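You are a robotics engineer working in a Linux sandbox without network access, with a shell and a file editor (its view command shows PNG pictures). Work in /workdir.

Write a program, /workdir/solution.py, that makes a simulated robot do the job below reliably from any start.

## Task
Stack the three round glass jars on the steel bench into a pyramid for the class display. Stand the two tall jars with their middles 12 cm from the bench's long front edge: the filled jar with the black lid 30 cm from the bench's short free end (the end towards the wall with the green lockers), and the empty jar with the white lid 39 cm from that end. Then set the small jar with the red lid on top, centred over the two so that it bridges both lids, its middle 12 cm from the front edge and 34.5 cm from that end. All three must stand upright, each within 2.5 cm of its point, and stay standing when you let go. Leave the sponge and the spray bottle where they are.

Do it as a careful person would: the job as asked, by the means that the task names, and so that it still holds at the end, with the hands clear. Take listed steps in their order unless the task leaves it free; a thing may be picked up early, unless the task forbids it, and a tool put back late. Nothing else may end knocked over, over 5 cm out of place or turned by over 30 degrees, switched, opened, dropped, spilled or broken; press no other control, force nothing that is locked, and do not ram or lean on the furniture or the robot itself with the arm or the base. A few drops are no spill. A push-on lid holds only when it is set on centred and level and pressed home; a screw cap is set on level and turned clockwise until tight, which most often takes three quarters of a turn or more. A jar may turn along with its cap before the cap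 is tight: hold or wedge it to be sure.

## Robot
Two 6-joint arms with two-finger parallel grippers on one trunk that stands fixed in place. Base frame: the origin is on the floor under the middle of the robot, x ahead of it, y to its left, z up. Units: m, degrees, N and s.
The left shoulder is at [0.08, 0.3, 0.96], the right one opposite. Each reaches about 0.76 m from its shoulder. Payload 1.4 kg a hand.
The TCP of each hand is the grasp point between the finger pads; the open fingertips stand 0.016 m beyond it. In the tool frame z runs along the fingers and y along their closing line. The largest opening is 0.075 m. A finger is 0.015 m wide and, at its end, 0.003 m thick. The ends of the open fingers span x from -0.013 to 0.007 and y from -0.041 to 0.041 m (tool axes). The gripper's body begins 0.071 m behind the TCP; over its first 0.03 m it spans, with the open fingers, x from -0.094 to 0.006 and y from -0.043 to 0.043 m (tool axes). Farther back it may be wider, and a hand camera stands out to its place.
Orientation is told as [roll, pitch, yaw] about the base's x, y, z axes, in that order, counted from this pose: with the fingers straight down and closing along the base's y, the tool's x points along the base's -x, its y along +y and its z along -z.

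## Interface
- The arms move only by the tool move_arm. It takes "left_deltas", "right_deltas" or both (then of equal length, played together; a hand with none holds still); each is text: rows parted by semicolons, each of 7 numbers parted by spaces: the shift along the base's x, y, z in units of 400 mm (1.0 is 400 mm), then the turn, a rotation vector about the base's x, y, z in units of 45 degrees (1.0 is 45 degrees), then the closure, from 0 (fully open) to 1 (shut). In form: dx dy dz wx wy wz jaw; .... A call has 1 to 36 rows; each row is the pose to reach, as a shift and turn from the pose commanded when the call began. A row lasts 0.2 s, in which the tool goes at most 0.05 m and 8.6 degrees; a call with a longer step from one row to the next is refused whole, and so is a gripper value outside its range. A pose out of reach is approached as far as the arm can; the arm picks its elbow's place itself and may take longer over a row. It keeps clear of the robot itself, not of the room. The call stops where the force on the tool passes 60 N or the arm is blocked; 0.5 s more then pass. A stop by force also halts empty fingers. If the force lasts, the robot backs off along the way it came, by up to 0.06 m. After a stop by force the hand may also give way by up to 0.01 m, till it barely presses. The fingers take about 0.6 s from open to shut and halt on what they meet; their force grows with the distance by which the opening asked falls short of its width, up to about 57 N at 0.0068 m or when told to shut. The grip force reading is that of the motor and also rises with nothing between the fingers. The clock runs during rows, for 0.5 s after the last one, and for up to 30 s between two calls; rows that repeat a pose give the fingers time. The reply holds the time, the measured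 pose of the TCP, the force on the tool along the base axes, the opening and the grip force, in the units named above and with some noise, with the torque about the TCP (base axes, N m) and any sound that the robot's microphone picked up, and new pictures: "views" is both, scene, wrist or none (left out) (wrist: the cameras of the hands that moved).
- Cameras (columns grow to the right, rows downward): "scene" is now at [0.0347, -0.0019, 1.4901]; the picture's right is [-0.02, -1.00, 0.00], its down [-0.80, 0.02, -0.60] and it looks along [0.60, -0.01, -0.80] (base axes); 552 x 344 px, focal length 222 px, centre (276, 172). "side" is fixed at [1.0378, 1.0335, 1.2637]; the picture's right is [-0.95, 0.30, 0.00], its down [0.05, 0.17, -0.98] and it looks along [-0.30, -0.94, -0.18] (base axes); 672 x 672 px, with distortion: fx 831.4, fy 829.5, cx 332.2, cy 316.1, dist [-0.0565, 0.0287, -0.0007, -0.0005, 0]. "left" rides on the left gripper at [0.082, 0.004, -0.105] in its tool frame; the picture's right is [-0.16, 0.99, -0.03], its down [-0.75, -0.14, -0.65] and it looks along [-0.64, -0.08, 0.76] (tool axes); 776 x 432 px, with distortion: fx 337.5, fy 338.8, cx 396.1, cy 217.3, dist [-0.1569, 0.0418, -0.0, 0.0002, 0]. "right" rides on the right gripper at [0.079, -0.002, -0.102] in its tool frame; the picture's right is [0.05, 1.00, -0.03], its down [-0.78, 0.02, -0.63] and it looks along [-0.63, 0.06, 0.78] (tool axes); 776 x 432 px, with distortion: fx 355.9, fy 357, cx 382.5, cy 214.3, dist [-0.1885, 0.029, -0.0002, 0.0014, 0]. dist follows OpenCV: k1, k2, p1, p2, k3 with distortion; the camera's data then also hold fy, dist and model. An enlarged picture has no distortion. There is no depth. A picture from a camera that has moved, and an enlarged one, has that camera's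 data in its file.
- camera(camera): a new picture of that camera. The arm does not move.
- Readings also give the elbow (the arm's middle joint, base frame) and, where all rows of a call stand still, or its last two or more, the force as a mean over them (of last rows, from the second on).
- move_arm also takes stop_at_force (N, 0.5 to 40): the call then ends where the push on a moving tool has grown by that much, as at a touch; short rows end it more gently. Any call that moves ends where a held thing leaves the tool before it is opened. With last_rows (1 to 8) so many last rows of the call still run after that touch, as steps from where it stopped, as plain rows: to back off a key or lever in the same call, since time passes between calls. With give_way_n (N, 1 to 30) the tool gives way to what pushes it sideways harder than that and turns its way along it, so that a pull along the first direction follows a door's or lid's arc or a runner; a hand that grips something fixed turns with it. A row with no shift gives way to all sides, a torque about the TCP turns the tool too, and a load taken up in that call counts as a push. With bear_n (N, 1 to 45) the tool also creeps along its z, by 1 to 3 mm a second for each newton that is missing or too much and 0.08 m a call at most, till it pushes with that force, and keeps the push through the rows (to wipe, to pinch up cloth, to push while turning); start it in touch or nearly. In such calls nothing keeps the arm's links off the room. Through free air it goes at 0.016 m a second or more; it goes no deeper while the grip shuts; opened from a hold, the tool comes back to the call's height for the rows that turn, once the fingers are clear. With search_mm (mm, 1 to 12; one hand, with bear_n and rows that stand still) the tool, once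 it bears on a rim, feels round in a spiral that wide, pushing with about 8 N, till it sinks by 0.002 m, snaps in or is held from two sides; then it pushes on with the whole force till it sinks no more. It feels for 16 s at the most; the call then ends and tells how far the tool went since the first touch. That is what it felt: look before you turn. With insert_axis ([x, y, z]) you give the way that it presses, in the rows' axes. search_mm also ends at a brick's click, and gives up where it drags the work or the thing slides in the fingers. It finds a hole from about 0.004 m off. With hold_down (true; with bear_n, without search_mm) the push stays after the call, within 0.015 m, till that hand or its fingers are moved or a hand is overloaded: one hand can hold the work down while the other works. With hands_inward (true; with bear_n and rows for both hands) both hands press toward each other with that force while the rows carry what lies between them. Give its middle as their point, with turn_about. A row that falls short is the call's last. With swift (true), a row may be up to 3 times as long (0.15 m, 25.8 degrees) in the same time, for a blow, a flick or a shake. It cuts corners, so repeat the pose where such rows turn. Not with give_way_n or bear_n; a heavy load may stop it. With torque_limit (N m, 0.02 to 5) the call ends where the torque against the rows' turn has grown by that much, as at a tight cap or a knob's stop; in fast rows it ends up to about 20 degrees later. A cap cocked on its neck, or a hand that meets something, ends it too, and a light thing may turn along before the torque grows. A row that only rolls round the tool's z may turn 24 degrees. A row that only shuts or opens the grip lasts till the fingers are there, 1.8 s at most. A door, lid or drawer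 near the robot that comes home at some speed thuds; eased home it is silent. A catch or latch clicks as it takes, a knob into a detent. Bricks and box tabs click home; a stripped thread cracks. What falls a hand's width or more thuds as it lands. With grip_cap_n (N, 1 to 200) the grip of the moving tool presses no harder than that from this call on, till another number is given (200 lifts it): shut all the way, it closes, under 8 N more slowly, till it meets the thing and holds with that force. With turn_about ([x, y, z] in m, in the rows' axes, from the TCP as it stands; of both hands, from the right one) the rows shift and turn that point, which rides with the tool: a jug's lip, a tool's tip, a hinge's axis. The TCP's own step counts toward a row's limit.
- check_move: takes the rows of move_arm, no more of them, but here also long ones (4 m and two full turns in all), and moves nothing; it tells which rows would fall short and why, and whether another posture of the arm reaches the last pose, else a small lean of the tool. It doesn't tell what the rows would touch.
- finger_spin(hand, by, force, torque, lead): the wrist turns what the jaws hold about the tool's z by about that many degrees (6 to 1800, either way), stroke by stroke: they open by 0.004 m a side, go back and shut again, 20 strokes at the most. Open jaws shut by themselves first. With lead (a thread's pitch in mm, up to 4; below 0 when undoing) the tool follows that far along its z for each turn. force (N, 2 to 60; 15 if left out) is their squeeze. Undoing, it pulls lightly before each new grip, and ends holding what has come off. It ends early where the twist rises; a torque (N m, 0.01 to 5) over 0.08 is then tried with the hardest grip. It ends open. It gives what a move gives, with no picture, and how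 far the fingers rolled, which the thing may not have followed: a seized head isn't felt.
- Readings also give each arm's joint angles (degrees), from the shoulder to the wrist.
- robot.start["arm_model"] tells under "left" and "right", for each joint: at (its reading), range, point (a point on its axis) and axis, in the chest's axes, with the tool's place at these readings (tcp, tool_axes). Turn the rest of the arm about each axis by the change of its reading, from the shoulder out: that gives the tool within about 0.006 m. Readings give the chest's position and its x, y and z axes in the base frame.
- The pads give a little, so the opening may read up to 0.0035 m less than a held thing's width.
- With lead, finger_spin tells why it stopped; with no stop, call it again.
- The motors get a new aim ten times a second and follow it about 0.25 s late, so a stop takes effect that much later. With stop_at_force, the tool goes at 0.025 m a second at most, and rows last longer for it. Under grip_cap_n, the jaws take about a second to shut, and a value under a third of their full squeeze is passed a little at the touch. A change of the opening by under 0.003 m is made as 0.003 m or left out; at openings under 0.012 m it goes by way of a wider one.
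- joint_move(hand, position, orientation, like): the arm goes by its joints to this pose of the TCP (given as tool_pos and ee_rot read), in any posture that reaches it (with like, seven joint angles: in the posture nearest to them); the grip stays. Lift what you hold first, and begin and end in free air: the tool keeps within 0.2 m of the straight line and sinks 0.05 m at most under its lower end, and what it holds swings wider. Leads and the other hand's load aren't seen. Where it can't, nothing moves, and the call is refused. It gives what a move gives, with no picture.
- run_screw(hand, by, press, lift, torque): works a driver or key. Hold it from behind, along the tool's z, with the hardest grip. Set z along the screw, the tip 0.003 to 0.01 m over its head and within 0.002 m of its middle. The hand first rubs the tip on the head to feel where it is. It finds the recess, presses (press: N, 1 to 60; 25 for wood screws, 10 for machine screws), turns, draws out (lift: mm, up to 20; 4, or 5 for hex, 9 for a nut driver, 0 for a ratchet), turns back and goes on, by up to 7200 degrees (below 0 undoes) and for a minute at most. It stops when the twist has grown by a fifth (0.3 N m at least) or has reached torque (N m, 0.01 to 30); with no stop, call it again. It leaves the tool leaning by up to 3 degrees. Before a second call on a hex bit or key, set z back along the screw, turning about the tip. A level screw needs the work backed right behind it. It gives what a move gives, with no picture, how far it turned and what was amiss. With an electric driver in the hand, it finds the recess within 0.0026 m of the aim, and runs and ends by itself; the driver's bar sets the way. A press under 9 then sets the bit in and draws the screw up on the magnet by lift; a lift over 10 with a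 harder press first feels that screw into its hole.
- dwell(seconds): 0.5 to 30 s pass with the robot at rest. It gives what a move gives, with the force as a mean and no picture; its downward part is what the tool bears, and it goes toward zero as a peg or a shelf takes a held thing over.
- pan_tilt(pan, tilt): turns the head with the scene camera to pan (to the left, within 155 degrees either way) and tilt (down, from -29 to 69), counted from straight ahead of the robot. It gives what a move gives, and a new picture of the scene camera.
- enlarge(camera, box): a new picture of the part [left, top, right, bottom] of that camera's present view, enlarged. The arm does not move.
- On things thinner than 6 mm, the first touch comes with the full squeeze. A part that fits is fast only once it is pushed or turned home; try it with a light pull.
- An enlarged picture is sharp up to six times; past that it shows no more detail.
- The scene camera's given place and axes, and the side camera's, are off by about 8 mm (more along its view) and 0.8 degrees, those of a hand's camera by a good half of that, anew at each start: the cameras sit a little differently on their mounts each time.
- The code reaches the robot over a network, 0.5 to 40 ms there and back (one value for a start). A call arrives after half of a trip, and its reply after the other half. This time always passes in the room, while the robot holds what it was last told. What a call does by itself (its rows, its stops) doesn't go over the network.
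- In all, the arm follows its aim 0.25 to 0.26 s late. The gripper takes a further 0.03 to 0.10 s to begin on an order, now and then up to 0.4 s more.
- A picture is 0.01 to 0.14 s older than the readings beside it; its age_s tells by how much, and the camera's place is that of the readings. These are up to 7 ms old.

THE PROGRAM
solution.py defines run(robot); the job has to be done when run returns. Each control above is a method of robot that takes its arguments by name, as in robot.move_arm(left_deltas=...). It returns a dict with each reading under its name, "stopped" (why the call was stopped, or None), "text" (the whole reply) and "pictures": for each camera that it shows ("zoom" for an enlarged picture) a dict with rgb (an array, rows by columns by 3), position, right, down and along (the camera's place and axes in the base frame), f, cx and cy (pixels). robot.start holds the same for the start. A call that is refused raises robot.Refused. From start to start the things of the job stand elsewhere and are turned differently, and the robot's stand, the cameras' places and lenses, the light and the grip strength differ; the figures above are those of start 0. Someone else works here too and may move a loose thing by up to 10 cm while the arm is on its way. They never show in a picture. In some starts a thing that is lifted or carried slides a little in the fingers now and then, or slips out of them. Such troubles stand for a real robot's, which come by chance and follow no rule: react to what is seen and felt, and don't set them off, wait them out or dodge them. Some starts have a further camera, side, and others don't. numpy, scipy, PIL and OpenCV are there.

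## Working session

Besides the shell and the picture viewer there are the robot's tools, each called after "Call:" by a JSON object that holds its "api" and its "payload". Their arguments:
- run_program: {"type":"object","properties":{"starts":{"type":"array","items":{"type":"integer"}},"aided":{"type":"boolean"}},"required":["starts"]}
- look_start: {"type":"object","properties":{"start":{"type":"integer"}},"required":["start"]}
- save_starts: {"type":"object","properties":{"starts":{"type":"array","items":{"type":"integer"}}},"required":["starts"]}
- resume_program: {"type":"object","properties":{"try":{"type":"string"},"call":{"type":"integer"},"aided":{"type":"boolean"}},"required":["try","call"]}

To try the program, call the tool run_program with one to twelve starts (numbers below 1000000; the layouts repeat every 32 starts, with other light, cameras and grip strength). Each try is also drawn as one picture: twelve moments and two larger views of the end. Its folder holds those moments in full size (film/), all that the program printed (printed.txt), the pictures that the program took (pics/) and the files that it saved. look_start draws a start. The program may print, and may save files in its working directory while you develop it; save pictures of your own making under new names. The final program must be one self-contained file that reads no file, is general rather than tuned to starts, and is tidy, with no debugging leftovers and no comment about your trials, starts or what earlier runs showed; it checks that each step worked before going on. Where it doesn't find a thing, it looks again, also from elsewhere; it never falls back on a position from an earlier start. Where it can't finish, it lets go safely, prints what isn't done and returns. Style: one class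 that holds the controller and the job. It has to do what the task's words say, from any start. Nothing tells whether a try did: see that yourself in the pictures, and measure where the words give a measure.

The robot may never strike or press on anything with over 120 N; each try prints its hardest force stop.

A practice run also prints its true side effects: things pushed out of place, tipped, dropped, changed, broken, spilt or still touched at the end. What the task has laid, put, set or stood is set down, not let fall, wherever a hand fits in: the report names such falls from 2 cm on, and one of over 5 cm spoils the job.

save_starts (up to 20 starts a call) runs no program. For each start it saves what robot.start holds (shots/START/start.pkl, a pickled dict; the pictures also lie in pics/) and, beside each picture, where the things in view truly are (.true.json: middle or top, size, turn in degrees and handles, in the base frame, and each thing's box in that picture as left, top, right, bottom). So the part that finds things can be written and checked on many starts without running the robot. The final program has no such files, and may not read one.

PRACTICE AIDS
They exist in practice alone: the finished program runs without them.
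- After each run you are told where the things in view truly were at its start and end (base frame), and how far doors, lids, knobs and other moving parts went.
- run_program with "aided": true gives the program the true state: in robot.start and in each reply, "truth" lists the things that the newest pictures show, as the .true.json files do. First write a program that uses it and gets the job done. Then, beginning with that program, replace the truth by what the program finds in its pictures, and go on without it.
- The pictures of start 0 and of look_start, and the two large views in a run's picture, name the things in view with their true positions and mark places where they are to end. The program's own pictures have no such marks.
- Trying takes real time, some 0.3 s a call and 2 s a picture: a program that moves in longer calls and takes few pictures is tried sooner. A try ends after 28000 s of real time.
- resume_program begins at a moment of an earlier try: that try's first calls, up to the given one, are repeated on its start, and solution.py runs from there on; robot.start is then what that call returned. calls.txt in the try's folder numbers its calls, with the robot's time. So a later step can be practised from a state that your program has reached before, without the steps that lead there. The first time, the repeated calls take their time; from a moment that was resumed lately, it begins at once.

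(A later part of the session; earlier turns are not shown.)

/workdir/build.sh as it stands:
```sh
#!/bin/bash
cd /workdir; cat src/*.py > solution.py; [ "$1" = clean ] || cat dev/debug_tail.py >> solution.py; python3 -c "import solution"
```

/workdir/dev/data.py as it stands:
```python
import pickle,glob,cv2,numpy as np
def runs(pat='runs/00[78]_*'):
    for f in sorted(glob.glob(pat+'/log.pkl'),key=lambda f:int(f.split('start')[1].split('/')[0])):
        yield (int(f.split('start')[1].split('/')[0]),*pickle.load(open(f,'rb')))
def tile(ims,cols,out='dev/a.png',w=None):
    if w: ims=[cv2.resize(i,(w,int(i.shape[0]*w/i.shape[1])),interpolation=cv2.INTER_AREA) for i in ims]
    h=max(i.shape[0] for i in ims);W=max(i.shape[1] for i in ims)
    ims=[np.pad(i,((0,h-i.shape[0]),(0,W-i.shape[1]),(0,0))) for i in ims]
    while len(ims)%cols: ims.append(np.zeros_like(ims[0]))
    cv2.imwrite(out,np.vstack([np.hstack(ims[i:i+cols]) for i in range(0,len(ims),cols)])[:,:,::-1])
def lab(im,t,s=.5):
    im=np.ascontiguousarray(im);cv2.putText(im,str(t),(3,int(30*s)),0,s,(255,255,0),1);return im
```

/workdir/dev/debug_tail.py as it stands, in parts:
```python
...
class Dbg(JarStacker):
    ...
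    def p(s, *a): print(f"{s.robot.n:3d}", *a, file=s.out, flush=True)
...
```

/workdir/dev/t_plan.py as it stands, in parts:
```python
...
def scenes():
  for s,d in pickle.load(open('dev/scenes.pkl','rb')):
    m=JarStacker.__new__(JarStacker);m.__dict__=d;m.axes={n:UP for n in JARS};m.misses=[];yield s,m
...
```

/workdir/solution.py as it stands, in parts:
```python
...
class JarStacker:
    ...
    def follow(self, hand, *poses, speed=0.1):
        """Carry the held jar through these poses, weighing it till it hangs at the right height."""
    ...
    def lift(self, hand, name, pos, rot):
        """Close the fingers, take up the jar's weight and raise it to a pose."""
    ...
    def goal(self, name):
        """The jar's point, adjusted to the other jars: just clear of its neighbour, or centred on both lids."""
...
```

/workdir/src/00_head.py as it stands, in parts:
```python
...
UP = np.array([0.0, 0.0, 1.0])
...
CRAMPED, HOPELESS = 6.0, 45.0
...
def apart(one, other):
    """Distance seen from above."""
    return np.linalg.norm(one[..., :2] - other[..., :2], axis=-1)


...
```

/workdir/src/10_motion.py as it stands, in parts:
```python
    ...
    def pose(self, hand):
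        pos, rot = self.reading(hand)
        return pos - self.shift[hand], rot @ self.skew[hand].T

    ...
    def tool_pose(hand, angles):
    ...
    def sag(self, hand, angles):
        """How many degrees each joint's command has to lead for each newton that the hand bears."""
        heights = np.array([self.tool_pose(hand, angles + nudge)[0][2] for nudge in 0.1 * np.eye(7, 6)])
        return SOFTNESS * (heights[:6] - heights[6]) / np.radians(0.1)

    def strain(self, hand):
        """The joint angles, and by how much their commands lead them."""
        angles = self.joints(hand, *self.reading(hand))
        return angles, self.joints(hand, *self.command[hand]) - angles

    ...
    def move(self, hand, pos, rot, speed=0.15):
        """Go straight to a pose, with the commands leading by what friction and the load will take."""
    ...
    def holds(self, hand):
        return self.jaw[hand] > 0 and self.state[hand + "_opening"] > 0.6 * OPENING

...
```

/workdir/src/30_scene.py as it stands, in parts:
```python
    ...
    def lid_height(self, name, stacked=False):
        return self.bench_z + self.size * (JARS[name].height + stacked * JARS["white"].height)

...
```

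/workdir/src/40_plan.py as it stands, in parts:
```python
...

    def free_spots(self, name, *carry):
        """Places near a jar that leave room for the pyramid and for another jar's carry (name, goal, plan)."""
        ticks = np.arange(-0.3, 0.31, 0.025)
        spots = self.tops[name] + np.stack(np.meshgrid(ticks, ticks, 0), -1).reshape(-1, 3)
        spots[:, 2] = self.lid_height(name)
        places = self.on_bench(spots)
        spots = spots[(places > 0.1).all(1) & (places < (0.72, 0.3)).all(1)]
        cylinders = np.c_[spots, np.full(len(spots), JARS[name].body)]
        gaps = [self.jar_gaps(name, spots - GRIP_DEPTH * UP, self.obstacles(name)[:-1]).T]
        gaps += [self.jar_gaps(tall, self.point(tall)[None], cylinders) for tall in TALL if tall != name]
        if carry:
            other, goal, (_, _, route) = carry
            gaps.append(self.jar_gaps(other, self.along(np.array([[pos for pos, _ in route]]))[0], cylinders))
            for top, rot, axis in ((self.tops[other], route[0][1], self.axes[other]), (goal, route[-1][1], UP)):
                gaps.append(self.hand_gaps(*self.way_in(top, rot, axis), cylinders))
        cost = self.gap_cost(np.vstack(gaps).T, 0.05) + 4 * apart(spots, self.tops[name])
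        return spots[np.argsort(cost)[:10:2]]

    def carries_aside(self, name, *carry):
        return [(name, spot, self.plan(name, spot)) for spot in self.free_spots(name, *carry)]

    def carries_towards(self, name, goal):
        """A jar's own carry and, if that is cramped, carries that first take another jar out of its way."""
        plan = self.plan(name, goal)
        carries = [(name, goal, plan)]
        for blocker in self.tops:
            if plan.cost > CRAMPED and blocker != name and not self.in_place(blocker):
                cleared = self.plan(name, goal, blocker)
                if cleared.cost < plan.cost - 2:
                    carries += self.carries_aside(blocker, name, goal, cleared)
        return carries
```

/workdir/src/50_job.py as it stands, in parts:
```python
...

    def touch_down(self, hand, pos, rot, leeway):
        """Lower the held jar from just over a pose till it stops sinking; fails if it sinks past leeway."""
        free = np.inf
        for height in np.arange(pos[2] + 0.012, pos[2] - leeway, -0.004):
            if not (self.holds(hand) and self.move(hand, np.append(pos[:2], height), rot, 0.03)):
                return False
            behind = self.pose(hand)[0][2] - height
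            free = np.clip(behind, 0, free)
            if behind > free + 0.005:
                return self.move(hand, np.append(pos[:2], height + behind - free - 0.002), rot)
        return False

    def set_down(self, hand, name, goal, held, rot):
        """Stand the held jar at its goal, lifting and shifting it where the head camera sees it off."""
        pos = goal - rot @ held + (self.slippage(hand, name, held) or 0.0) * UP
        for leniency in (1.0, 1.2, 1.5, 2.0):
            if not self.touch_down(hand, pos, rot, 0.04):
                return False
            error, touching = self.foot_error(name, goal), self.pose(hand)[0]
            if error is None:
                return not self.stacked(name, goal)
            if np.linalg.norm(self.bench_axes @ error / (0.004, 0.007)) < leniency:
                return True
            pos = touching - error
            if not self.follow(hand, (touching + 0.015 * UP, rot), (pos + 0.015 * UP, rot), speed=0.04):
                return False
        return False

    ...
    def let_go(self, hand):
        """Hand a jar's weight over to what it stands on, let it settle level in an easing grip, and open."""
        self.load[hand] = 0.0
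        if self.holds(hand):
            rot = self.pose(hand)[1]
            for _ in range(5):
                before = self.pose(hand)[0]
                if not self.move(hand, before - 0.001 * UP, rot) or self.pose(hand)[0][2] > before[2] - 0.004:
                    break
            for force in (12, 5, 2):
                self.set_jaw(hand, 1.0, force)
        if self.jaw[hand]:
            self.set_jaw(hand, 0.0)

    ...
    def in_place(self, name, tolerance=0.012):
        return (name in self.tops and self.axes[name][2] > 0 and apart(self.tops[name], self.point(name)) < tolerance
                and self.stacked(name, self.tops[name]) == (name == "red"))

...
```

```bash
cd /workdir && python3 - <<'E'
import sys; sys.path.insert(0,'dev'); from ed import sub
s=open('src/50_job.py').read()
a=s.index('    def touch_down(');b=s.index('    def set_down')
s=s[:a]+'''    def touch_down(self, hand, pos, rot, leeway):
        """Lower the held jar from just over a pose till it stops sinking; fails if it sinks past leeway."""
        # Along the slant on which the arm gives under a load, pressing down does not drag sideways.
        angles = self.strain(hand)[0]
        slant = self.tool_pose(hand, angles + self.sag(hand, angles))[0] - self.tool_pose(hand, angles)[0]
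        slant, free = slant / slant[2] - UP, np.inf
        for rise in np.arange(0.012, -leeway, -0.004):
            aim = pos + rise * UP + max(rise, -0.025) * slant
            if not (self.holds(hand) and self.move(hand, aim, rot, 0.03)):
                return False
            behind = self.pose(hand)[0][2] - aim[2]
            free = np.clip(behind, 0, free)
            if behind > free + 0.005:
                return self.move(hand, aim + (behind - free - 0.002) * (UP + slant), rot)
        return False

'''+s[b:]
s=s.replace('(12, 5, 2)','(6, 2)')
open('src/50_job.py','w').write(s)
s=open('src/40_plan.py').read()
s=s.replace('''    def free_spots(self, name, *carry):
        """Places near a jar that leave room for the pyramid and for another jar's carry (name, goal, plan)."""''','''    def free_spots(self, name, near, *carry):
        """Places for a jar that leave room for the pyramid and for another jar's carry (name, goal, plan)."""''')
s=s.replace('spots = self.tops[name] + np.stack','spots = near + np.stack').replace('4 * apart(spots, self.tops[name])','4 * apart(spots, near)')
s=s.replace('self.free_spots(name, *carry)]','self.free_spots(name, self.tops[name], *carry)]')
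a=s.index('    def carries_towards')
s=s[:a]+'''    def carries_towards(self, name, goal):
        """A jar's own carry and, if that is cramped, carries that make it easier: of it or of one in its way."""
        plan, top = self.plan(name, goal), self.tops[name]
        carries = [(name, goal, plan)]
        if plan.cost < CRAMPED:
            return carries
        steps = []
        for spot in self.free_spots(name, (top + goal) / 2):
            first = self.plan(name, spot)
            self.tops[name] = spot
            steps.append((name, spot, first, self.plan(name, goal)))
            self.tops[name] = top
        for blocker in self.tops:
            if blocker != name and not self.in_place(blocker):
                cleared = self.plan(name, goal, blocker)
                steps += [(*aside, cleared) for aside in self.carries_aside(blocker, name, goal, cleared)]
        return carries + [(mover, spot, first._replace(cost=first.cost + then.cost + 2))
                          for mover, spot, first, then in steps]

'''
open('src/40_plan.py','w').write(s)
E
./build.sh; cat > dev/t_reach.py <<'E'
import sys;sys.path.insert(0,'dev')
from t_plan import *
S=dict(scenes());m=S[0]
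for n in('black','red'):
  for y in(0,.15):
    line=f'{n} y{y}'
    for x in np.arange(.68,.81,.02):
        m.tops={n:np.array([x,y,m.lid_height(n)])};p=m.plan(n,np.array([.55,0,m.lid_height(n)]));line+=f' {x:.2f}:{p.cost:.0f}/d{np.degrees(np.arcsin(-p.route[0][1][2,2])):.0f}'
    print(line)
E
python3 dev/t_reach.py; python3 dev/t_plan.py | grep -v lying
```

```text
black y0 0.68:1/d22 0.70:1/d14 0.72:2/d10 0.74:5/d10 0.76:110/d38 0.78:110/d38 0.80:110/d38
black y0.15 0.68:0/d34 0.70:1/d30 0.72:1/d22 0.74:1/d18 0.76:1/d14 0.78:3/d10 0.80:63/d10
red y0 0.68:2/d30 0.70:7/d26 0.72:33/d22 0.74:48/d14 0.76:110/d38 0.78:110/d38 0.80:110/d38
red y0.15 0.68:0/d34 0.70:0/d30 0.72:1/d30 0.74:5/d26 0.76:27/d22 0.78:41/d18 0.80:70/d10
 0 | b>300,120 r c0.4 d26 via 294,275 | w>392,120 l c1.3 d18 via 498,301 | r>346,120 l c1.2 d34 via 489,145 1.0s
 1 | w>417,218 l c3.0 d30 via 338,137 | b>300,120 r c0.3 d34 via 258,268 | w>392,120 l c0.4 d34 via 417,218 | r>346,120 l c1.1 d34 via 488,152 8.9s
11 | b>300,120 r c0.3 d38 via 302,202 | w>427,245 r c5.5 d10 via 486,261 | w>392,120 l c2.2 d10 via 427,245 | r>346,120 l c3.5 d26 via 511,116 7.0s
15 | b>300,120 r c0.8 d18 via 306,250 | w>392,120 l c2.4 d22 via 398,252 | r>346,120 l c1.0 d38 via 487,170 1.1s
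```

Call:
{"api": "run_program", "payload": {"starts": [16,18,19,34,37,75], "aided": true}}

```text
start 16: the program ran to its end; ended at 197 s after 165 calls; force stops 0; side effects: none; picture: runs/017_start16/film.png
truly, at the start (base frame, m): specimen jar middle [0.611, -0.249, 0.937], turned 98.0 degrees; fluid worktop top [0.712, 0.0, 0.882], turned -91.0 degrees; screw-top jar middle [0.642, 0.011, 0.936], turned -91.0 degrees; specimen jar middle [0.52, 0.059, 0.917], turned 119.0 degrees; sponge middle [0.442, -0.304, 0.899]; fluid pump outlet valve middle [0.585, 0.518, 1.102], turned to -0.0 degrees (shut 0.0, open 90.0); fluid cupboard right door middle [0.405, -0.217, 0.478], turned to 0.0 degrees (shut 0.0, open 100.0); fluid cupboard left door middle [0.416, 0.231, 0.478], turned to 0.0 degrees (shut 0.0, open 100.0); fluid pump switch middle [0.516, 0.675, 0.957], turned to -24.0 degrees (shut -24.0, open 24.0)
truly, at the end (base frame, m): specimen jar middle [0.488, -0.143, 0.937], turned 104.0 degrees; fluid worktop top [0.712, 0.0, 0.882], turned -91.0 degrees; screw-top jar middle [0.49, -0.052, 0.936], turned -74.0 degrees; specimen jar middle [0.488, -0.101, 1.028], turned 113.0 degrees; sponge middle [0.442, -0.304, 0.899]; fluid pump outlet valve middle [0.585, 0.518, 1.102], turned to -0.0 degrees (shut 0.0, open 90.0); fluid pump switch middle [0.516, 0.675, 0.957], turned to -24.0 degrees (shut -24.0, open 24.0)
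truly, parts that move: fluid pump outlet valve turns from 0 (shut) to 90 (open) degrees: -0 at the start, -0 to -0 on the way, -0 at the end; fluid cupboard right door turns from 0 (shut) to 100 (open) degrees: 0 at the start, 0 to 0 on the way, 0 at the end; fluid cupboard left door turns from 0 (shut) to 100 (open) degrees: 0 at the start, 0 to 0 on the way, 0 at the end; fluid pump switch turns from -24 (shut) to 24 (open) degrees: -24 at the start, -24 to -24 on the way, -24 at the end; second disinfectant bottle trigger turns from 0 (shut) to 20 (open) degrees: -0 at the start, -0 to -0 on the way, -0 at the end
The pyramid stands.

start 18: the program ran to its end; ended at 186 s after 159 calls; force stops 0; side effects: none; picture: runs/017_start18/film.png
truly, at the start (base frame, m): specimen jar middle [0.67, -0.087, 0.944], turned -89.0 degrees; fluid worktop top [0.727, 0.065, 0.889], turned -89.0 degrees; screw-top jar middle [0.641, 0.082, 0.943], turned -8.0 degrees; specimen jar middle [0.51, 0.126, 0.924], turned 105.0 degrees; sponge middle [0.588, -0.234, 0.905]; lid middle [0.641, 0.082, 0.993], turned -8.0 degrees; fluid cupboard left door middle [0.42, 0.281, 0.484], turned to 0.0 degrees (shut 0.0, open 100.0); fluid cupboard right door middle [0.407, -0.167, 0.484], turned to 6.2 degrees (shut 0.0, open 100.0); glycerol bottle middle [0.63, -0.25, 0.607], turned -106.0 degrees; fluid pump outlet valve middle [0.574, 0.576, 1.109], turned to -0.0 degrees (shut 0.0, open 90.0)
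truly, at the end (base frame, m): specimen jar middle [0.513, -0.085, 0.944], turned -88.0 degrees; fluid worktop top [0.727, 0.065, 0.889], turned -89.0 degrees; screw-top jar middle [0.507, 0.004, 0.943], turned 5.0 degrees; specimen jar middle [0.51, -0.045, 1.035], turned 99.0 degrees; fluid pump outlet valve middle [0.574, 0.576, 1.109], turned to -0.0 degrees (shut 0.0, open 90.0); sponge middle [0.588, -0.234, 0.905]
truly, parts that move: fluid cupboard left door turns from 0 (shut) to 100 (open) degrees: 0 at the start, 0 to 0 on the way, 0 at the end; fluid cupboard right door turns from 0 (shut) to 100 (open) degrees: 6.2 at the start, 6.2 to 6.2 on the way, 6.2 at the end; fluid pump outlet valve turns from 0 (shut) to 90 (open) degrees: -0 at the start, -0 to -0 on the way, -0 at the end; fluid pump switch turns from -24 (shut) to 24 (open) degrees: -24 at the start, -24 to -24 on the way, -24 at the end; second disinfectant bottle trigger turns from 0 (shut) to 20 (open) degrees: -0 at the start, -0 to -0 on the way, -0 at the end
The pyramid stands.

start 19: the program ran to its end; ended at 179 s after 149 calls; force stops 0; side effects: none; picture: runs/017_start19/film.png
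truly, at the start (base frame, m): specimen jar middle [0.675, -0.087, 0.94], turned -179.0 degrees; fluid worktop top [0.723, 0.104, 0.885], turned -84.0 degrees; screw-top jar middle [0.679, 0.177, 0.939], turned 95.0 degrees; specimen jar middle [0.532, 0.187, 0.92], turned -39.0 degrees; sponge middle [0.506, -0.203, 0.902]; lid middle [0.679, 0.177, 0.989], turned 95.0 degrees; fluid cupboard left door middle [0.4, 0.295, 0.481], turned to 0.0 degrees (shut 0.0, open 100.0); fluid pump outlet valve middle [0.529, 0.602, 1.105], turned to -0.0 degrees (shut 0.0, open 90.0); table tag middle [0.385, 0.693, 0.696], turned -83.0 degrees
truly, at the end (base frame, m): specimen jar middle [0.52, -0.064, 0.94], turned -179.0 degrees; fluid worktop top [0.723, 0.104, 0.885], turned -84.0 degrees; screw-top jar middle [0.511, 0.028, 0.939], turned 95.0 degrees; specimen jar middle [0.513, -0.025, 1.031], turned -55.0 degrees; fluid pump outlet valve middle [0.529, 0.602, 1.105], turned to -0.0 degrees (shut 0.0, open 90.0); sponge middle [0.506, -0.203, 0.902]
truly, parts that move: fluid cupboard left door turns from 0 (shut) to 100 (open) degrees: 0 at the start, 0 to 0 on the way, 0 at the end; fluid pump outlet valve turns from 0 (shut) to 90 (open) degrees: -0 at the start, -0 to -0 on the way, -0 at the end; second disinfectant bottle trigger turns from 0 (shut) to 20 (open) degrees: -0 at the start, -0 to -0 on the way, -0 at the end
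The pyramid stands.

start 34: the program ran to its end; ended at 207 s after 173 calls; force stops 0; side effects: none; picture: runs/017_start34/film.png
truly, at the start (base frame, m): specimen jar middle [0.631, -0.118, 0.927], turned 100.0 degrees; fluid worktop top [0.7, 0.111, 0.872], turned -86.0 degrees; screw-top jar middle [0.63, 0.116, 0.926], turned -86.0 degrees; specimen jar middle [0.482, 0.146, 0.907], turned -162.0 degrees; sponge middle [0.499, -0.177, 0.889]; lid middle [0.63, 0.116, 0.976], turned -86.0 degrees; fluid cupboard left door middle [0.384, 0.313, 0.468], turned to 0.0 degrees (shut 0.0, open 100.0); fluid pump outlet valve middle [0.524, 0.615, 1.092], turned to -0.0 degrees (shut 0.0, open 90.0)
truly, at the end (base frame, m): specimen jar middle [0.493, -0.052, 0.927], turned 109.0 degrees; fluid worktop top [0.7, 0.111, 0.872], turned -86.0 degrees; screw-top jar middle [0.49, 0.042, 0.926], turned -86.0 degrees; specimen jar middle [0.491, -0.011, 1.018], turned -167.0 degrees; fluid pump outlet valve middle [0.524, 0.615, 1.092], turned to -0.0 degrees (shut 0.0, open 90.0); sponge middle [0.499, -0.177, 0.889]
truly, parts that move: fluid cupboard left door turns from 0 (shut) to 100 (open) degrees: 0 at the start, 0 to 0 on the way, 0 at the end; fluid pump outlet valve turns from 0 (shut) to 90 (open) degrees: -0 at the start, -0 to -0 on the way, -0 at the end; fluid pump switch turns from -24 (shut) to 24 (open) degrees: -24 at the start, -24 to -24 on the way, -24 at the end; second disinfectant bottle trigger turns from 0 (shut) to 20 (open) degrees: -0 at the start, -0 to -0 on the way, -0 at the end
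The pyramid stands.

start 37: the program ran to its end; ended at 215 s after 180 calls; force stops 0; side effects: none; picture: runs/017_start37/film.png
truly, at the start (base frame, m): specimen jar middle [0.63, -0.087, 0.941], turned -83.0 degrees; fluid worktop top [0.672, 0.069, 0.886], turned -83.0 degrees; screw-top jar middle [0.617, 0.091, 0.94], turned 87.0 degrees; specimen jar middle [0.496, 0.139, 0.921], turned -151.0 degrees; sponge middle [0.551, -0.262, 0.902]; fluid pump outlet valve middle [0.47, 0.563, 1.106], turned to -0.0 degrees (shut 0.0, open 90.0); fluid pump switch middle [0.38, 0.708, 0.961], turned to -24.0 degrees (shut -24.0, open 24.0); fluid pump pressure dial middle [0.367, 0.818, 0.971], turned to 0.0 degrees (shut 0.0, open 240.0); fluid cupboard right door middle [0.341, -0.203, 0.481], turned to 15.6 degrees (shut 0.0, open 100.0); glycerol bottle middle [0.602, -0.25, 0.604], turned -90.0 degrees; disinfectant bottle middle [0.726, -0.24, 1.021], turned -69.0 degrees; phenoxy mix bottle middle [0.571, -0.118, 0.604], turned -110.0 degrees
truly, at the end (base frame, m): specimen jar middle [0.472, -0.111, 0.941], turned -84.0 degrees; fluid worktop top [0.672, 0.069, 0.886], turned -83.0 degrees; screw-top jar middle [0.459, -0.022, 0.94], turned 91.0 degrees; specimen jar middle [0.465, -0.07, 1.032], turned -157.0 degrees; fluid pump outlet valve middle [0.47, 0.563, 1.106], turned to -0.0 degrees (shut 0.0, open 90.0); fluid pump switch middle [0.38, 0.708, 0.961], turned to -24.0 degrees (shut -24.0, open 24.0); sponge middle [0.551, -0.262, 0.902]; fluid pump pressure dial middle [0.367, 0.818, 0.971], turned to 0.0 degrees (shut 0.0, open 240.0)
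truly, parts that move: fluid pump outlet valve turns from 0 (shut) to 90 (open) degrees: -0 at the start, -0 to -0 on the way, -0 at the end; fluid pump switch turns from -24 (shut) to 24 (open) degrees: -24 at the start, -24 to -24 on the way, -24 at the end; fluid pump pressure dial turns from 0 (shut) to 240 (open) degrees: 0 at the start, 0 to 0 on the way, 0 at the end; fluid cupboard right door turns from 0 (shut) to 100 (open) degrees: 15.6 at the start, 15.6 to 15.6 on the way, 15.6 at the end; second disinfectant bottle trigger turns from 0 (shut) to 20 (open) degrees: -0 at the start, -0 to -0 on the way, -0 at the end
The pyramid stands.

start 75: the program ran to its end; ended at 291 s after 248 calls; force stops 0; side effects: none; picture: runs/017_start75/film.png
truly, at the start (base frame, m): specimen jar middle [0.591, -0.149, 0.957], turned -140.0 degrees; fluid worktop top [0.747, -0.096, 0.901], turned -140.0 degrees; screw-top jar middle [0.715, -0.013, 0.956], turned 48.0 degrees; specimen jar middle [0.687, 0.103, 0.937], turned 131.0 degrees; sponge middle [0.361, -0.156, 0.918]; disinfectant bottle middle [0.567, -0.361, 1.039], turned -120.0 degrees; second disinfectant bottle trigger middle [0.585, -0.329, 1.131], turned to -0.0 degrees (shut 0.0, open 20.0)
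truly, at the end (base frame, m): specimen jar middle [0.485, -0.025, 0.957], turned -134.0 degrees; fluid worktop top [0.747, -0.096, 0.901], turned -140.0 degrees; screw-top jar middle [0.55, 0.028, 0.956], turned 67.0 degrees; specimen jar middle [0.516, 0.003, 1.05], turned 125.0 degrees; sponge middle [0.361, -0.156, 0.918]; disinfectant bottle middle [0.567, -0.361, 1.039], turned -120.0 degrees; second disinfectant bottle trigger middle [0.585, -0.329, 1.131], turned to -0.0 degrees (shut 0.0, open 20.0)
truly, parts that move: second disinfectant bottle trigger turns from 0 (shut) to 20 (open) degrees: -0 at the start, -0 to -0 on the way, -0 at the end
The pyramid stands.
```

```bash
cd /workdir && dev/sum.sh runs/017*
```

```text
== 017_16 [b196,245 w457,271 r502,148] 8:b>300,120 R c0.3 d38 T4,1 T-2,1 [b298,120] 60:w>390,120 L c1.7 d22 T-1,4 [w389,119] 110:r>343,120 L c1.1 d30 T-4,-1 T-2,-0 [b297,120 w389,120 r339,118^]
== 017_18 [b296,279 w465,254 r511,124] 8:b>300,120 R c0.5 d26 T2,3 [b301,121] 54:w>393,121 L c1.0 d30 T-8,8 T-2,-3 [w391,116] 114:r>346,118 L c1.1 d34 T-4,1 [b300,120 w390,117 r339,117^]
== 017_19 [b262,272 w524,305 r549,160] 8:b>300,120 R c0.5 d26 T1,3 [b301,121] 48:w>393,121 L c0.9 d30 T-4,4(0.38) T-1,-2(0.39) [b301,120 w391,119] 106:r>346,120 L c1.1 d34 130:slid 6.5 0.48 tilt 1.2 T-3,-0 [w393,121 r339,117^]
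== 017_34 [b224,252 w455,267 r495,124] 8:b>300,120 R c0.3 d38 T-1,3 [b299,121] 48:w>391,121 L c0.5 d38 T-5,2 T-0,1 [w390,122] 103:r>345,121 L c1.0 d38 120:SLIP z97 [r498,120] 128:r>345,121 L c1.0 d42 T-2,-2 [w393,123 r339,120^]
== 017_37 [b302,282 w481,289 r544,174] 8:b>300,120 R c0.3 d34 15:LOST0.16 [b353,291] 23:b>300,120 R c0.4 d30 T-3,2 [b297,120] 68:w>389,120 L c0.9 d34 T-4,-3 T-1,-2 [w388,118] 126:r>342,119 L c1.1 d34 T-5,-2 T-1,-2 [w387,118 r339,117^]
== 017_75 [b302,283 w484,262 r539,156] 8:b>300,120 R c0.3 d38 T3,2 [b302,122] 54:w>394,122 L c4.1 d10 [w485,260] 86:w>423,210 R c5.7 d14 TNone(0.24) [w426,211] 144:w>394,122 L c2.0 d22 TNone(0.35) [w385,122] 193:r>344,122 L c4.0 d26 T-16,-2 T0,-2 [w385,124 r341,121^]
```

```bash
cd /workdir && python3 - <<'E'
import sys; sys.path.insert(0,'dev'); from ed import sub
sub('50','''            return np.append((self.tops["black"] + self.tops["white"])[:2] / 2, goal[2])''','''            # The white lid is the higher one, so the small jar will lean a little towards the black one.
            return np.append((self.tops["black"] + self.tops["white"])[:2] / 2, goal[2]) + 0.003 * along''')
E
cat > dev/fixture_tail.py <<'E'

class Fix(Dbg):
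    laid = False
    def deliver(s, name, goal, plan):
        if s.laid: return super().deliver(name, goal, plan)
        s.laid = True; hand = plan.hand; pos, rot = plan.route[0]
        s.lift(hand, name, pos + .01 * UP, rot)
        f = np.cross(rot[:, 1], UP); k = int(s.robot.start['left_tool_pos'][0] * 1e4) % 3
        spin = [f * 62, -f * 62, rot[:, 1] * 58][k]; s.p('FIXTURE', k)
        r2 = Rotation.from_rotvec(spin, degrees=True).as_matrix() @ rot
        s.follow(hand, (pos, r2)); s.touch_down(hand, pos - .012 * UP, r2, .06)
        return True
    def next_carries(s):
        if not s.laid: return [('red', s.tops['red'], s.plan('red', s.tops['red']))]
        s.tries = getattr(s, 'tries', 0) + 1
        if 'red' in s.tops and not s.axes['red'][2] and s.tries < 5:
            c = s.carries_aside('red'); s.p('costs', [round(x[2].cost) for x in c]); return c
        return []
Dbg = Fix
E
./build.sh clean; cp solution.py dev/good_v1.py; ./build.sh; cat dev/fixture_tail.py >> solution.py
```

```text
(no output)
```

Call:
{"api": "run_program", "payload": {"starts": [12,18,16,8], "aided": true}}

```text
start 12: the program ran to its end; ended at 116 s after 48 calls; force stops 0; side effects: none; picture: runs/018_start12/film.png
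truly, at the start (base frame, m): specimen jar middle [0.659, -0.085, 0.932], turned 92.0 degrees; fluid worktop top [0.713, 0.16, 0.877], turned -85.0 degrees; screw-top jar middle [0.656, 0.18, 0.931], turned -85.0 degrees; specimen jar middle [0.515, 0.25, 0.912], turned -163.0 degrees; sponge middle [0.537, -0.19, 0.894]; lid middle [0.656, 0.18, 0.981], turned -85.0 degrees; fluid cupboard left door middle [0.394, 0.358, 0.472], turned to 0.0 degrees (shut 0.0, open 100.0)
truly, at the end (base frame, m): specimen jar middle [0.659, -0.085, 0.932], turned 92.0 degrees; fluid worktop top [0.713, 0.16, 0.877], turned -85.0 degrees; screw-top jar middle [0.656, 0.18, 0.931], turned -85.0 degrees; specimen jar middle [0.535, 0.247, 0.912], turned -162.0 degrees; fluid pump outlet valve middle [0.53, 0.662, 1.097], turned to -0.0 degrees (shut 0.0, open 90.0)
truly, parts that move: fluid cupboard left door turns from 0 (shut) to 100 (open) degrees: 0 at the start, 0 to 0 on the way, 0 at the end; fluid pump outlet valve turns from 0 (shut) to 90 (open) degrees: -0 at the start, -0 to -0 on the way, -0 at the end
Not done: the jar with the black lid is not seen standing at its point.
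Not done: the jar with the white lid is not seen standing at its point.
Not done: the jar with the red lid is not seen standing at its point.

start 18: the program ran to its end; ended at 136 s after 85 calls; force stops 0; side effects: fixing jar broken; picture: runs/018_start18/film.png
truly, at the start (base frame, m): specimen jar middle [0.67, -0.087, 0.944], turned -89.0 degrees; fluid worktop top [0.727, 0.065, 0.889], turned -89.0 degrees; screw-top jar middle [0.641, 0.082, 0.943], turned -8.0 degrees; specimen jar middle [0.51, 0.126, 0.924], turned 105.0 degrees; sponge middle [0.588, -0.234, 0.905]; lid middle [0.641, 0.082, 0.993], turned -8.0 degrees; fluid cupboard left door middle [0.42, 0.281, 0.484], turned to 0.0 degrees (shut 0.0, open 100.0); fluid cupboard right door middle [0.407, -0.167, 0.484], turned to 6.2 degrees (shut 0.0, open 100.0); glycerol bottle middle [0.63, -0.25, 0.607], turned -106.0 degrees; fluid pump outlet valve middle [0.574, 0.576, 1.109], turned to -0.0 degrees (shut 0.0, open 90.0)
truly, at the end (base frame, m): specimen jar middle [0.67, -0.087, 0.944], turned -89.0 degrees; fluid worktop top [0.727, 0.065, 0.889], turned -89.0 degrees; screw-top jar middle [0.641, 0.082, 0.943], turned -8.0 degrees; specimen jar middle [9.653, -126.437, -59.997], turned -143.0 degrees; fluid pump outlet valve middle [0.574, 0.576, 1.109], turned to -0.0 degrees (shut 0.0, open 90.0)
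truly, parts that move: fluid cupboard left door turns from 0 (shut) to 100 (open) degrees: 0 at the start, 0 to 0 on the way, 0 at the end; fluid cupboard right door turns from 0 (shut) to 100 (open) degrees: 6.2 at the start, 6.2 to 6.2 on the way, 6.2 at the end; fluid pump outlet valve turns from 0 (shut) to 90 (open) degrees: -0 at the start, -0 to -0 on the way, -0 at the end; fluid pump switch turns from -24 (shut) to 24 (open) degrees: -24 at the start, -24 to -24 on the way, -24 at the end
Not done: the jar with the black lid is not seen standing at its point.
Not done: the jar with the white lid is not seen standing at its point.
Not done: the jar with the red lid is not seen standing at its point.

start 16: the program ran to its end; ended at 78 s after 61 calls; force stops 0; side effects: none; picture: runs/018_start16/film.png
truly, at the start (base frame, m): specimen jar middle [0.611, -0.249, 0.937], turned 98.0 degrees; fluid worktop top [0.712, 0.0, 0.882], turned -91.0 degrees; screw-top jar middle [0.642, 0.011, 0.936], turned -91.0 degrees; specimen jar middle [0.52, 0.059, 0.917], turned 119.0 degrees; sponge middle [0.442, -0.304, 0.899]; fluid pump outlet valve middle [0.585, 0.518, 1.102], turned to -0.0 degrees (shut 0.0, open 90.0); fluid cupboard right door middle [0.405, -0.217, 0.478], turned to 0.0 degrees (shut 0.0, open 100.0); fluid cupboard left door middle [0.416, 0.231, 0.478], turned to 0.0 degrees (shut 0.0, open 100.0); fluid pump switch middle [0.516, 0.675, 0.957], turned to -24.0 degrees (shut -24.0, open 24.0)
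truly, at the end (base frame, m): specimen jar middle [0.611, -0.249, 0.937], turned 98.0 degrees; fluid worktop top [0.712, 0.0, 0.882], turned -91.0 degrees; screw-top jar middle [0.642, 0.011, 0.936], turned -91.0 degrees; specimen jar middle [0.539, 0.107, 0.917], turned 103.0 degrees; sponge middle [0.442, -0.304, 0.899]; fluid pump outlet valve middle [0.585, 0.518, 1.102], turned to -0.0 degrees (shut 0.0, open 90.0); fluid pump switch middle [0.516, 0.675, 0.957], turned to -24.0 degrees (shut -24.0, open 24.0)
truly, parts that move: fluid pump outlet valve turns from 0 (shut) to 90 (open) degrees: -0 at the start, -0 to -0 on the way, -0 at the end; fluid cupboard right door turns from 0 (shut) to 100 (open) degrees: 0 at the start, 0 to 0 on the way, 0 at the end; fluid cupboard left door turns from 0 (shut) to 100 (open) degrees: 0 at the start, 0 to 0 on the way, 0 at the end; fluid pump switch turns from -24 (shut) to 24 (open) degrees: -24 at the start, -24 to -24 on the way, -24 at the end
Not done: the jar with the black lid is not seen standing at its point.
Not done: the jar with the white lid is not seen standing at its point.
Not done: the jar with the red lid is not seen standing at its point.

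start 8: the program ran to its end; ended at 70 s after 53 calls; force stops 0; side effects: none; picture: runs/018_start8/film.png
truly, at the start (base frame, m): specimen jar middle [0.675, -0.222, 0.943], turned -81.0 degrees; fluid worktop top [0.734, -0.071, 0.888], turned -92.0 degrees; screw-top jar middle [0.665, -0.059, 0.942], turned -92.0 degrees; specimen jar middle [0.529, 0.033, 0.923], turned -52.0 degrees; sponge middle [0.52, -0.371, 0.904]; glycerol bottle middle [0.549, -0.357, 0.606], turned -44.0 degrees; fluid pump switch middle [0.543, 0.606, 0.963], turned to -24.0 degrees (shut -24.0, open 24.0); fluid pump outlet valve middle [0.611, 0.448, 1.108], turned to -0.0 degrees (shut 0.0, open 90.0); fluid cupboard right door middle [0.388, -0.286, 0.483], turned to 9.9 degrees (shut 0.0, open 100.0); phenoxy mix bottle middle [0.605, -0.223, 0.606], turned -72.0 degrees; fluid cupboard left door middle [0.44, 0.162, 0.483], turned to 0.0 degrees (shut 0.0, open 100.0); lid middle [0.665, -0.059, 0.992], turned -92.0 degrees
truly, at the end (base frame, m): specimen jar middle [0.675, -0.222, 0.943], turned -81.0 degrees; fluid worktop top [0.734, -0.071, 0.888], turned -92.0 degrees; screw-top jar middle [0.665, -0.059, 0.942], turned -92.0 degrees; specimen jar middle [0.523, 0.059, 0.923], turned -70.0 degrees; sponge middle [0.52, -0.371, 0.904]; fluid pump outlet valve middle [0.611, 0.448, 1.108], turned to -0.0 degrees (shut 0.0, open 90.0); fluid pump switch middle [0.543, 0.606, 0.963], turned to -24.0 degrees (shut -24.0, open 24.0); fluid pump pressure dial middle [0.547, 0.715, 0.973], turned to 0.0 degrees (shut 0.0, open 240.0)
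truly, parts that move: fluid pump switch turns from -24 (shut) to 24 (open) degrees: -24 at the start, -24 to -24 on the way, -24 at the end; fluid pump outlet valve turns from 0 (shut) to 90 (open) degrees: -0 at the start, -0 to -0 on the way, -0 at the end; fluid cupboard right door turns from 0 (shut) to 100 (open) degrees: 9.9 at the start, 9.9 to 9.9 on the way, 9.9 at the end; fluid cupboard left door turns from 0 (shut) to 100 (open) degrees: 0 at the start, 0 to 0 on the way, 0 at the end; second disinfectant bottle trigger turns from 0 (shut) to 20 (open) degrees: -0 at the start, -0 to -0 on the way, -0 at the end; fluid pump pressure dial turns from 0 (shut) to 240 (open) degrees: 0 at the start, 0 to 0 on the way, 0 at the end
Not done: the jar with the black lid is not seen standing at its point.
Not done: the jar with the white lid is not seen standing at its point.
Not done: the jar with the red lid is not seen standing at its point.
```

```bash
cd /workdir && dev/sum.sh runs/018*; grep -hE "FIXTURE|costs" runs/018*/dbg.txt | paste -sd' '
```

```text
== 018_12 [b208,264 w471,282 r551,150] 8:r>551,150 L c0.1 d42 [r547,170]
== 018_16 [b196,244 w455,268 r500,146] 8:r>500,146 L c0.0 d38 [r548,164]
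== 018_18 [b296,279 w465,254 r511,124] 8:r>511,124 L c0.0 d38 [r MISSING]
== 018_8 [b296,284 w459,269 r545,130] 8:r>545,130 L c0.0 d38 [r571,124]
 28 FIXTURE 2  29 FIXTURE 0  27 FIXTURE 0  29 FIXTURE 0
```

```bash
cd /workdir && ./build.sh clean && wc -l solution.py src/*.py && cat src/00_head.py src/10_motion.py
```

```text
   983 solution.py
   116 src/00_head.py
   101 src/10_motion.py
   215 src/20_vision.py
   170 src/30_scene.py
   148 src/40_plan.py
   233 src/50_job.py
  1966 total
"""Stack three glass jars into a pyramid near the front edge of the steel bench.

The head camera measures the jars against the bench's edges. A hand then steers onto a jar's lid
with its own camera, carries the jar round the other things and sets it down by feel. After every
carry the bench is surveyed anew, and whatever is not yet in its place is done next.
"""
from collections import namedtuple

import cv2
import numpy as np
from scipy.spatial.transform import Rotation

Jar = namedtuple("Jar", "lid body height weight lid_colour body_colour")
Sighting = namedtuple("Sighting", "score top axis")
Plan = namedtuple("Plan", "cost hand route")

# Nominal radii, height (m) and weight (N); the colours weigh a picture's red, dark and yellow maps.
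JARS = {
    "black": Jar(0.0340, 0.040, 0.1100, 4.5, (-0.3, 0.15, -0.1), (-0.1, -0.1, 0.15)),
    "white": Jar(0.0358, 0.042, 0.1115, 1.3, (-0.3, -0.15, -0.2), (0.0, -0.15, -0.2)),
    "red": Jar(0.0306, 0.036, 0.0700, 3.0, (0.2, 0.0, 0.0), (-0.05, 0.0, 0.1)),
}
TALL = ("black", "white")
# Distances from the bench's free end and from its front edge.
POINTS = {"black": (0.30, 0.12), "white": (0.39, 0.12), "red": (0.345, 0.12)}
# The tall jars stand this far apart: the glasses keep clear, and the small jar rests well on both lids.
SPACING = 0.092
BENCH_HEIGHT = 0.88
HEAD_POSES = ((0, 50), (-25, 58), (25, 45))

SIDE = {"left": 1.0, "right": -1.0}
UP = np.array([0.0, 0.0, 1.0])
FINGERS_AHEAD = np.array([[0.0, 0.0, 1.0], [0.0, 1.0, 0.0], [-1.0, 0.0, 0.0]])
FINGERS_DOWN = np.diag([-1.0, 1.0, -1.0])
UPPER_ARM, FOREARM, FOREARM_KINK, WRIST_LINK = 0.264, 0.2522, 13.76, 0.074
WRIST_TO_TCP = np.array([0.044, 0.0, 0.1663])
JOINT_LOW = np.array([-140.0, -88.0, FOREARM_KINK, -88.0, -88.0, -118.0])
JOINT_HIGH = np.array([140.0, 118.0, 175.0, 88.0, 88.0, 118.0])
# How far each joint trails its command: through friction (degrees), and under load (degrees per N m).
DEAD_BAND = np.array([0.22, 0.8, 0.5, 0.5, 0.38, 0.3])
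SOFTNESS = np.degrees(1 / np.array([80.0, 80.0, 80.0, 10.0, 10.0, 10.0]))

# One open finger as the hand camera sees it (tool frame), with a weight for each stretch.
FINGER_OUTLINE = np.array([(-35, 38.3, -22), (-23, 38.3, -3), (-7.2, 38.3, 16), (5.6, 38.3, 16),
                           (5.6, 40.4, 16), (5.6, 45.2, -11.4), (5.6, 55.4, -36)]) / 1000
FINGER_WEIGHTS = (0.6, 1.0, 1.0, 0.3, 1.3, 1.0)
# Balls (tool x, y, z and radius) that cover the fingers, the camera with its stalk, and the wrist.
HAND_BALLS = np.array([(0, 38, 10, 7), (0, -38, 10, 7), (-3, 40, -10, 9), (-3, -40, -10, 9),
                       (-8, 43, -35, 15), (-8, -43, -35, 15), (-15, 45, -62, 23), (-15, -45, -62, 23),
                       (82, 0, -105, 25), (45, 0, -118, 12), (-44, 0, -130, 40), (-44, 0, -235, 45)]) / 1000
OPENING, PAYLOAD = 0.075, 16.0
GRIP_DEPTH = 0.012
CARRY_HEIGHT = 0.03
# Stations on the way to a lid: how far the hand stands back from the grip, how far above it,
# and how many degrees the fingers dip at least, so that the camera has the jar in its picture.
HOVER = (0.13, 0.13, 20)
FIRST_LOOKS = ((0.11, 0.06, 26), (0.15, 0.06, 34), (0.10, 0.04, 30))
APPROACH = ((0.068, 0.022, 18), (0.036, 0.0, 0), (0.02, 0.0, 0), (0.0, 0.0, 0))
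# Costs from which a plan nearly brushes something, and from which it hits something or is out of reach.
CRAMPED, HOPELESS = 6.0, 45.0
MOST_CARRIES = 24


def unit(vector):
    return vector / np.linalg.norm(vector)


def turn(axes, angles):
    return Rotation.from_euler(axes, angles, degrees=True).as_matrix()


def heading(yaw):
    return np.array([np.cos(np.radians(yaw)), np.sin(np.radians(yaw)), 0.0])


def attitude(yaw, dip):
    """Tool axes with the fingers pointing towards yaw, dip degrees below level, and closing level."""
    return turn("ZY", [yaw, dip]) @ FINGERS_AHEAD


def between(first, last, shares):
    """The attitudes that lie these shares of the way from one attitude to another."""
    spin = Rotation.from_matrix(last @ first.T).as_rotvec()
    return Rotation.from_rotvec(np.outer(shares, spin)).as_matrix().reshape(*np.shape(shares), 3, 3) @ first


def apart(one, other):
    """Distance seen from above."""
    return np.linalg.norm(one[..., :2] - other[..., :2], axis=-1)


def ramp(value, low, high):
    return np.clip((value - low) / (high - low), 0, 1)


class JarStacker:
    """Places are kept as the head camera sees them; each hand learns how its readings differ."""

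    def __init__(self, robot):
        self.robot = robot
        self.state = robot.start
        self.random = np.random.default_rng(0)
        self.command = {hand: self.reading(hand) for hand in SIDE}
        self.jaw = {hand: 0.0 for hand in SIDE}
        self.load = {hand: 0.0 for hand in SIDE}
        self.lag = {hand: np.zeros(6) for hand in SIDE}
        self.shift = {hand: np.zeros(3) for hand in SIDE}
        self.skew = {hand: np.eye(3) for hand in SIDE}
        self.mount = {}
        self.size = 1.0
        self.bench_z = BENCH_HEIGHT
        self.view = self.corner = self.bench_axes = None
        self.tops, self.axes = {}, {}
        self.clutter = []
        self.misses = []

    # ---------------------------------------------------------------- the arms

    def reading(self, hand):
        return np.array(self.state[hand + "_tool_pos"]), turn("xyz", self.state[hand + "_ee_rot"]) @ FINGERS_DOWN

    def pose(self, hand):
        pos, rot = self.reading(hand)
        return pos - self.shift[hand], rot @ self.skew[hand].T

    @staticmethod
    def joints(hand, pos, rot):
        """Joint angles for TCP poses (arrays of any leading shape); out of reach, the elbow is straight."""
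        wrist = pos - rot @ WRIST_TO_TCP - [0.06, 0.3 * SIDE[hand], 0.96]
        swing = np.arctan2(wrist[..., 1], wrist[..., 0])
        cos, sin = np.cos(swing)[..., None], np.sin(swing)[..., None]
        out, across = cos * rot[..., 0, :] + sin * rot[..., 1, :], cos * rot[..., 1, :] - sin * rot[..., 0, :]
        pitch = np.arctan2(-rot[..., 2, 2], out[..., 2])
        yaw = np.arcsin(np.clip(across[..., 2], -1, 1))
        roll = np.arctan2(across[..., 0], across[..., 1])
        far = np.hypot(wrist[..., 0], wrist[..., 1]) - 0.02 - WRIST_LINK * np.cos(pitch)
        high = wrist[..., 2] + WRIST_LINK * np.sin(pitch)
        bend = np.arccos(np.clip((far**2 + high**2 - UPPER_ARM**2 - FOREARM**2) / (2 * UPPER_ARM * FOREARM), -1, 1))
        shoulder = np.arctan2(far, high) - np.arctan2(FOREARM * np.sin(bend), UPPER_ARM + FOREARM * np.cos(bend))
        angles = np.stack([swing, shoulder, bend, pitch - shoulder - bend, yaw, roll], -1)
        return np.degrees(angles) + [0, 0, FOREARM_KINK, 90 - FOREARM_KINK, 0, 0]

    @staticmethod
    def tool_pose(hand, angles):
        swing, shoulder, elbow, wrist, yaw, roll = angles
        pitch = shoulder + elbow - 90 + wrist
        leans = np.radians([shoulder, shoulder + elbow - FOREARM_KINK, pitch + 90])
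        links = np.array([UPPER_ARM, FOREARM, WRIST_LINK])
        rot = turn("Z", swing) @ turn("YZX", [pitch, yaw, roll]) @ FINGERS_AHEAD
        pos = heading(swing) * (0.02 + links @ np.sin(leans)) + UP * (links @ np.cos(leans))
        return pos + rot @ WRIST_TO_TCP + [0.06, 0.3 * SIDE[hand], 0.96], rot

    def sag(self, hand, angles):
        """How many degrees each joint's command has to lead for each newton that the hand bears."""
        heights = np.array([self.tool_pose(hand, angles + nudge)[0][2] for nudge in 0.1 * np.eye(7, 6)])
        return SOFTNESS * (heights[:6] - heights[6]) / np.radians(0.1)

    def strain(self, hand):
        """The joint angles, and by how much their commands lead them."""
        angles = self.joints(hand, *self.reading(hand))
        return angles, self.joints(hand, *self.command[hand]) - angles

    def felt_load(self, hand):
        """The weight that the hand bears, told by how far the soft joints give."""
        angles, lead = self.strain(hand)
        sag = self.sag(hand, angles) / DEAD_BAND
        return sag @ ((lead - self.lag[hand]) / DEAD_BAND) / (sag @ sag)

    def send(self, hand, poses, **options):
        """Command these poses, one a row; tells whether the call ran to its end."""
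        origin, axes = self.command[hand]
        rows = [[*(pos - origin) / 0.4, *Rotation.from_matrix(rot @ axes.T).as_rotvec(degrees=True) / 45, self.jaw[hand]]
                for pos, rot in poses]
        text = ";".join(" ".join(f"{value:.5f}" for value in row) for row in rows)
        self.state = self.robot.move_arm(**{hand + "_deltas": text}, **options)
        reset = self.state["stopped"] or "commanded pose is now" in self.state["text"]
        self.command[hand] = self.reading(hand) if reset else poses[-1]
        return not self.state["stopped"]

    def move(self, hand, pos, rot, speed=0.15):
        """Go straight to a pose, with the commands leading by what friction and the load will take."""
        pos, rot = pos + self.shift[hand], rot @ self.skew[hand]
        start, axes = self.reading(hand)
        spin = Rotation.from_matrix(rot @ axes.T).magnitude()
        before, lead = self.strain(hand)
        sags = self.load[hand] * np.array([self.sag(hand, before), self.sag(hand, self.joints(hand, pos, rot))])
        lag = np.clip(lead - sags[0], -DEAD_BAND, DEAD_BAND)
        excess = lead - sags[0] - lag
        if not self.jaw[hand] and np.abs(excess).max() < 0.5:
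            # A free joint rests within its friction, so a small excess is an error of the bookkeeping.
            self.command[hand], excess = self.tool_pose(hand, before + lag + excess / 2), excess / 2
        count = max(np.linalg.norm(pos - start) / (0.2 * speed), spin / 0.085, np.abs(excess).max(), 2)
        shares = np.linspace(0, 1, min(int(np.ceil(count)), 35) + 1)[1:]
        poses = []
        for share in shares - 0.3 * np.sin(2 * np.pi * shares) / (2 * np.pi):
            angles = self.joints(hand, start + share * (pos - start), between(axes, rot, share))
            lag, before = np.clip(lag + 12 * (angles - before), -DEAD_BAND, DEAD_BAND), angles
            poses.append(self.tool_pose(hand, angles + lag + (1 - share) * (sags[0] + excess) + share * sags[1]))
        self.lag[hand] = lag
        return self.send(hand, poses + poses[-1:])

    def set_jaw(self, hand, closure, force=200):
        self.jaw[hand] = closure
        self.send(hand, [self.command[hand]] * 4, grip_cap_n=force)

    def holds(self, hand):
        return self.jaw[hand] > 0 and self.state[hand + "_opening"] > 0.6 * OPENING

    def park(self, hand):
        self.move(hand, np.array([0.24, 0.42 * SIDE[hand], 1.12]) - self.shift[hand], attitude(25 * SIDE[hand], 50))

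    def raise_hands(self):
        for hand in SIDE:
            x, y, z = self.pose(hand)[0]
            self.move(hand, np.array([min(x, 0.3), y, max(z, 1.06)]), attitude(0, 65))
            self.park(hand)
```

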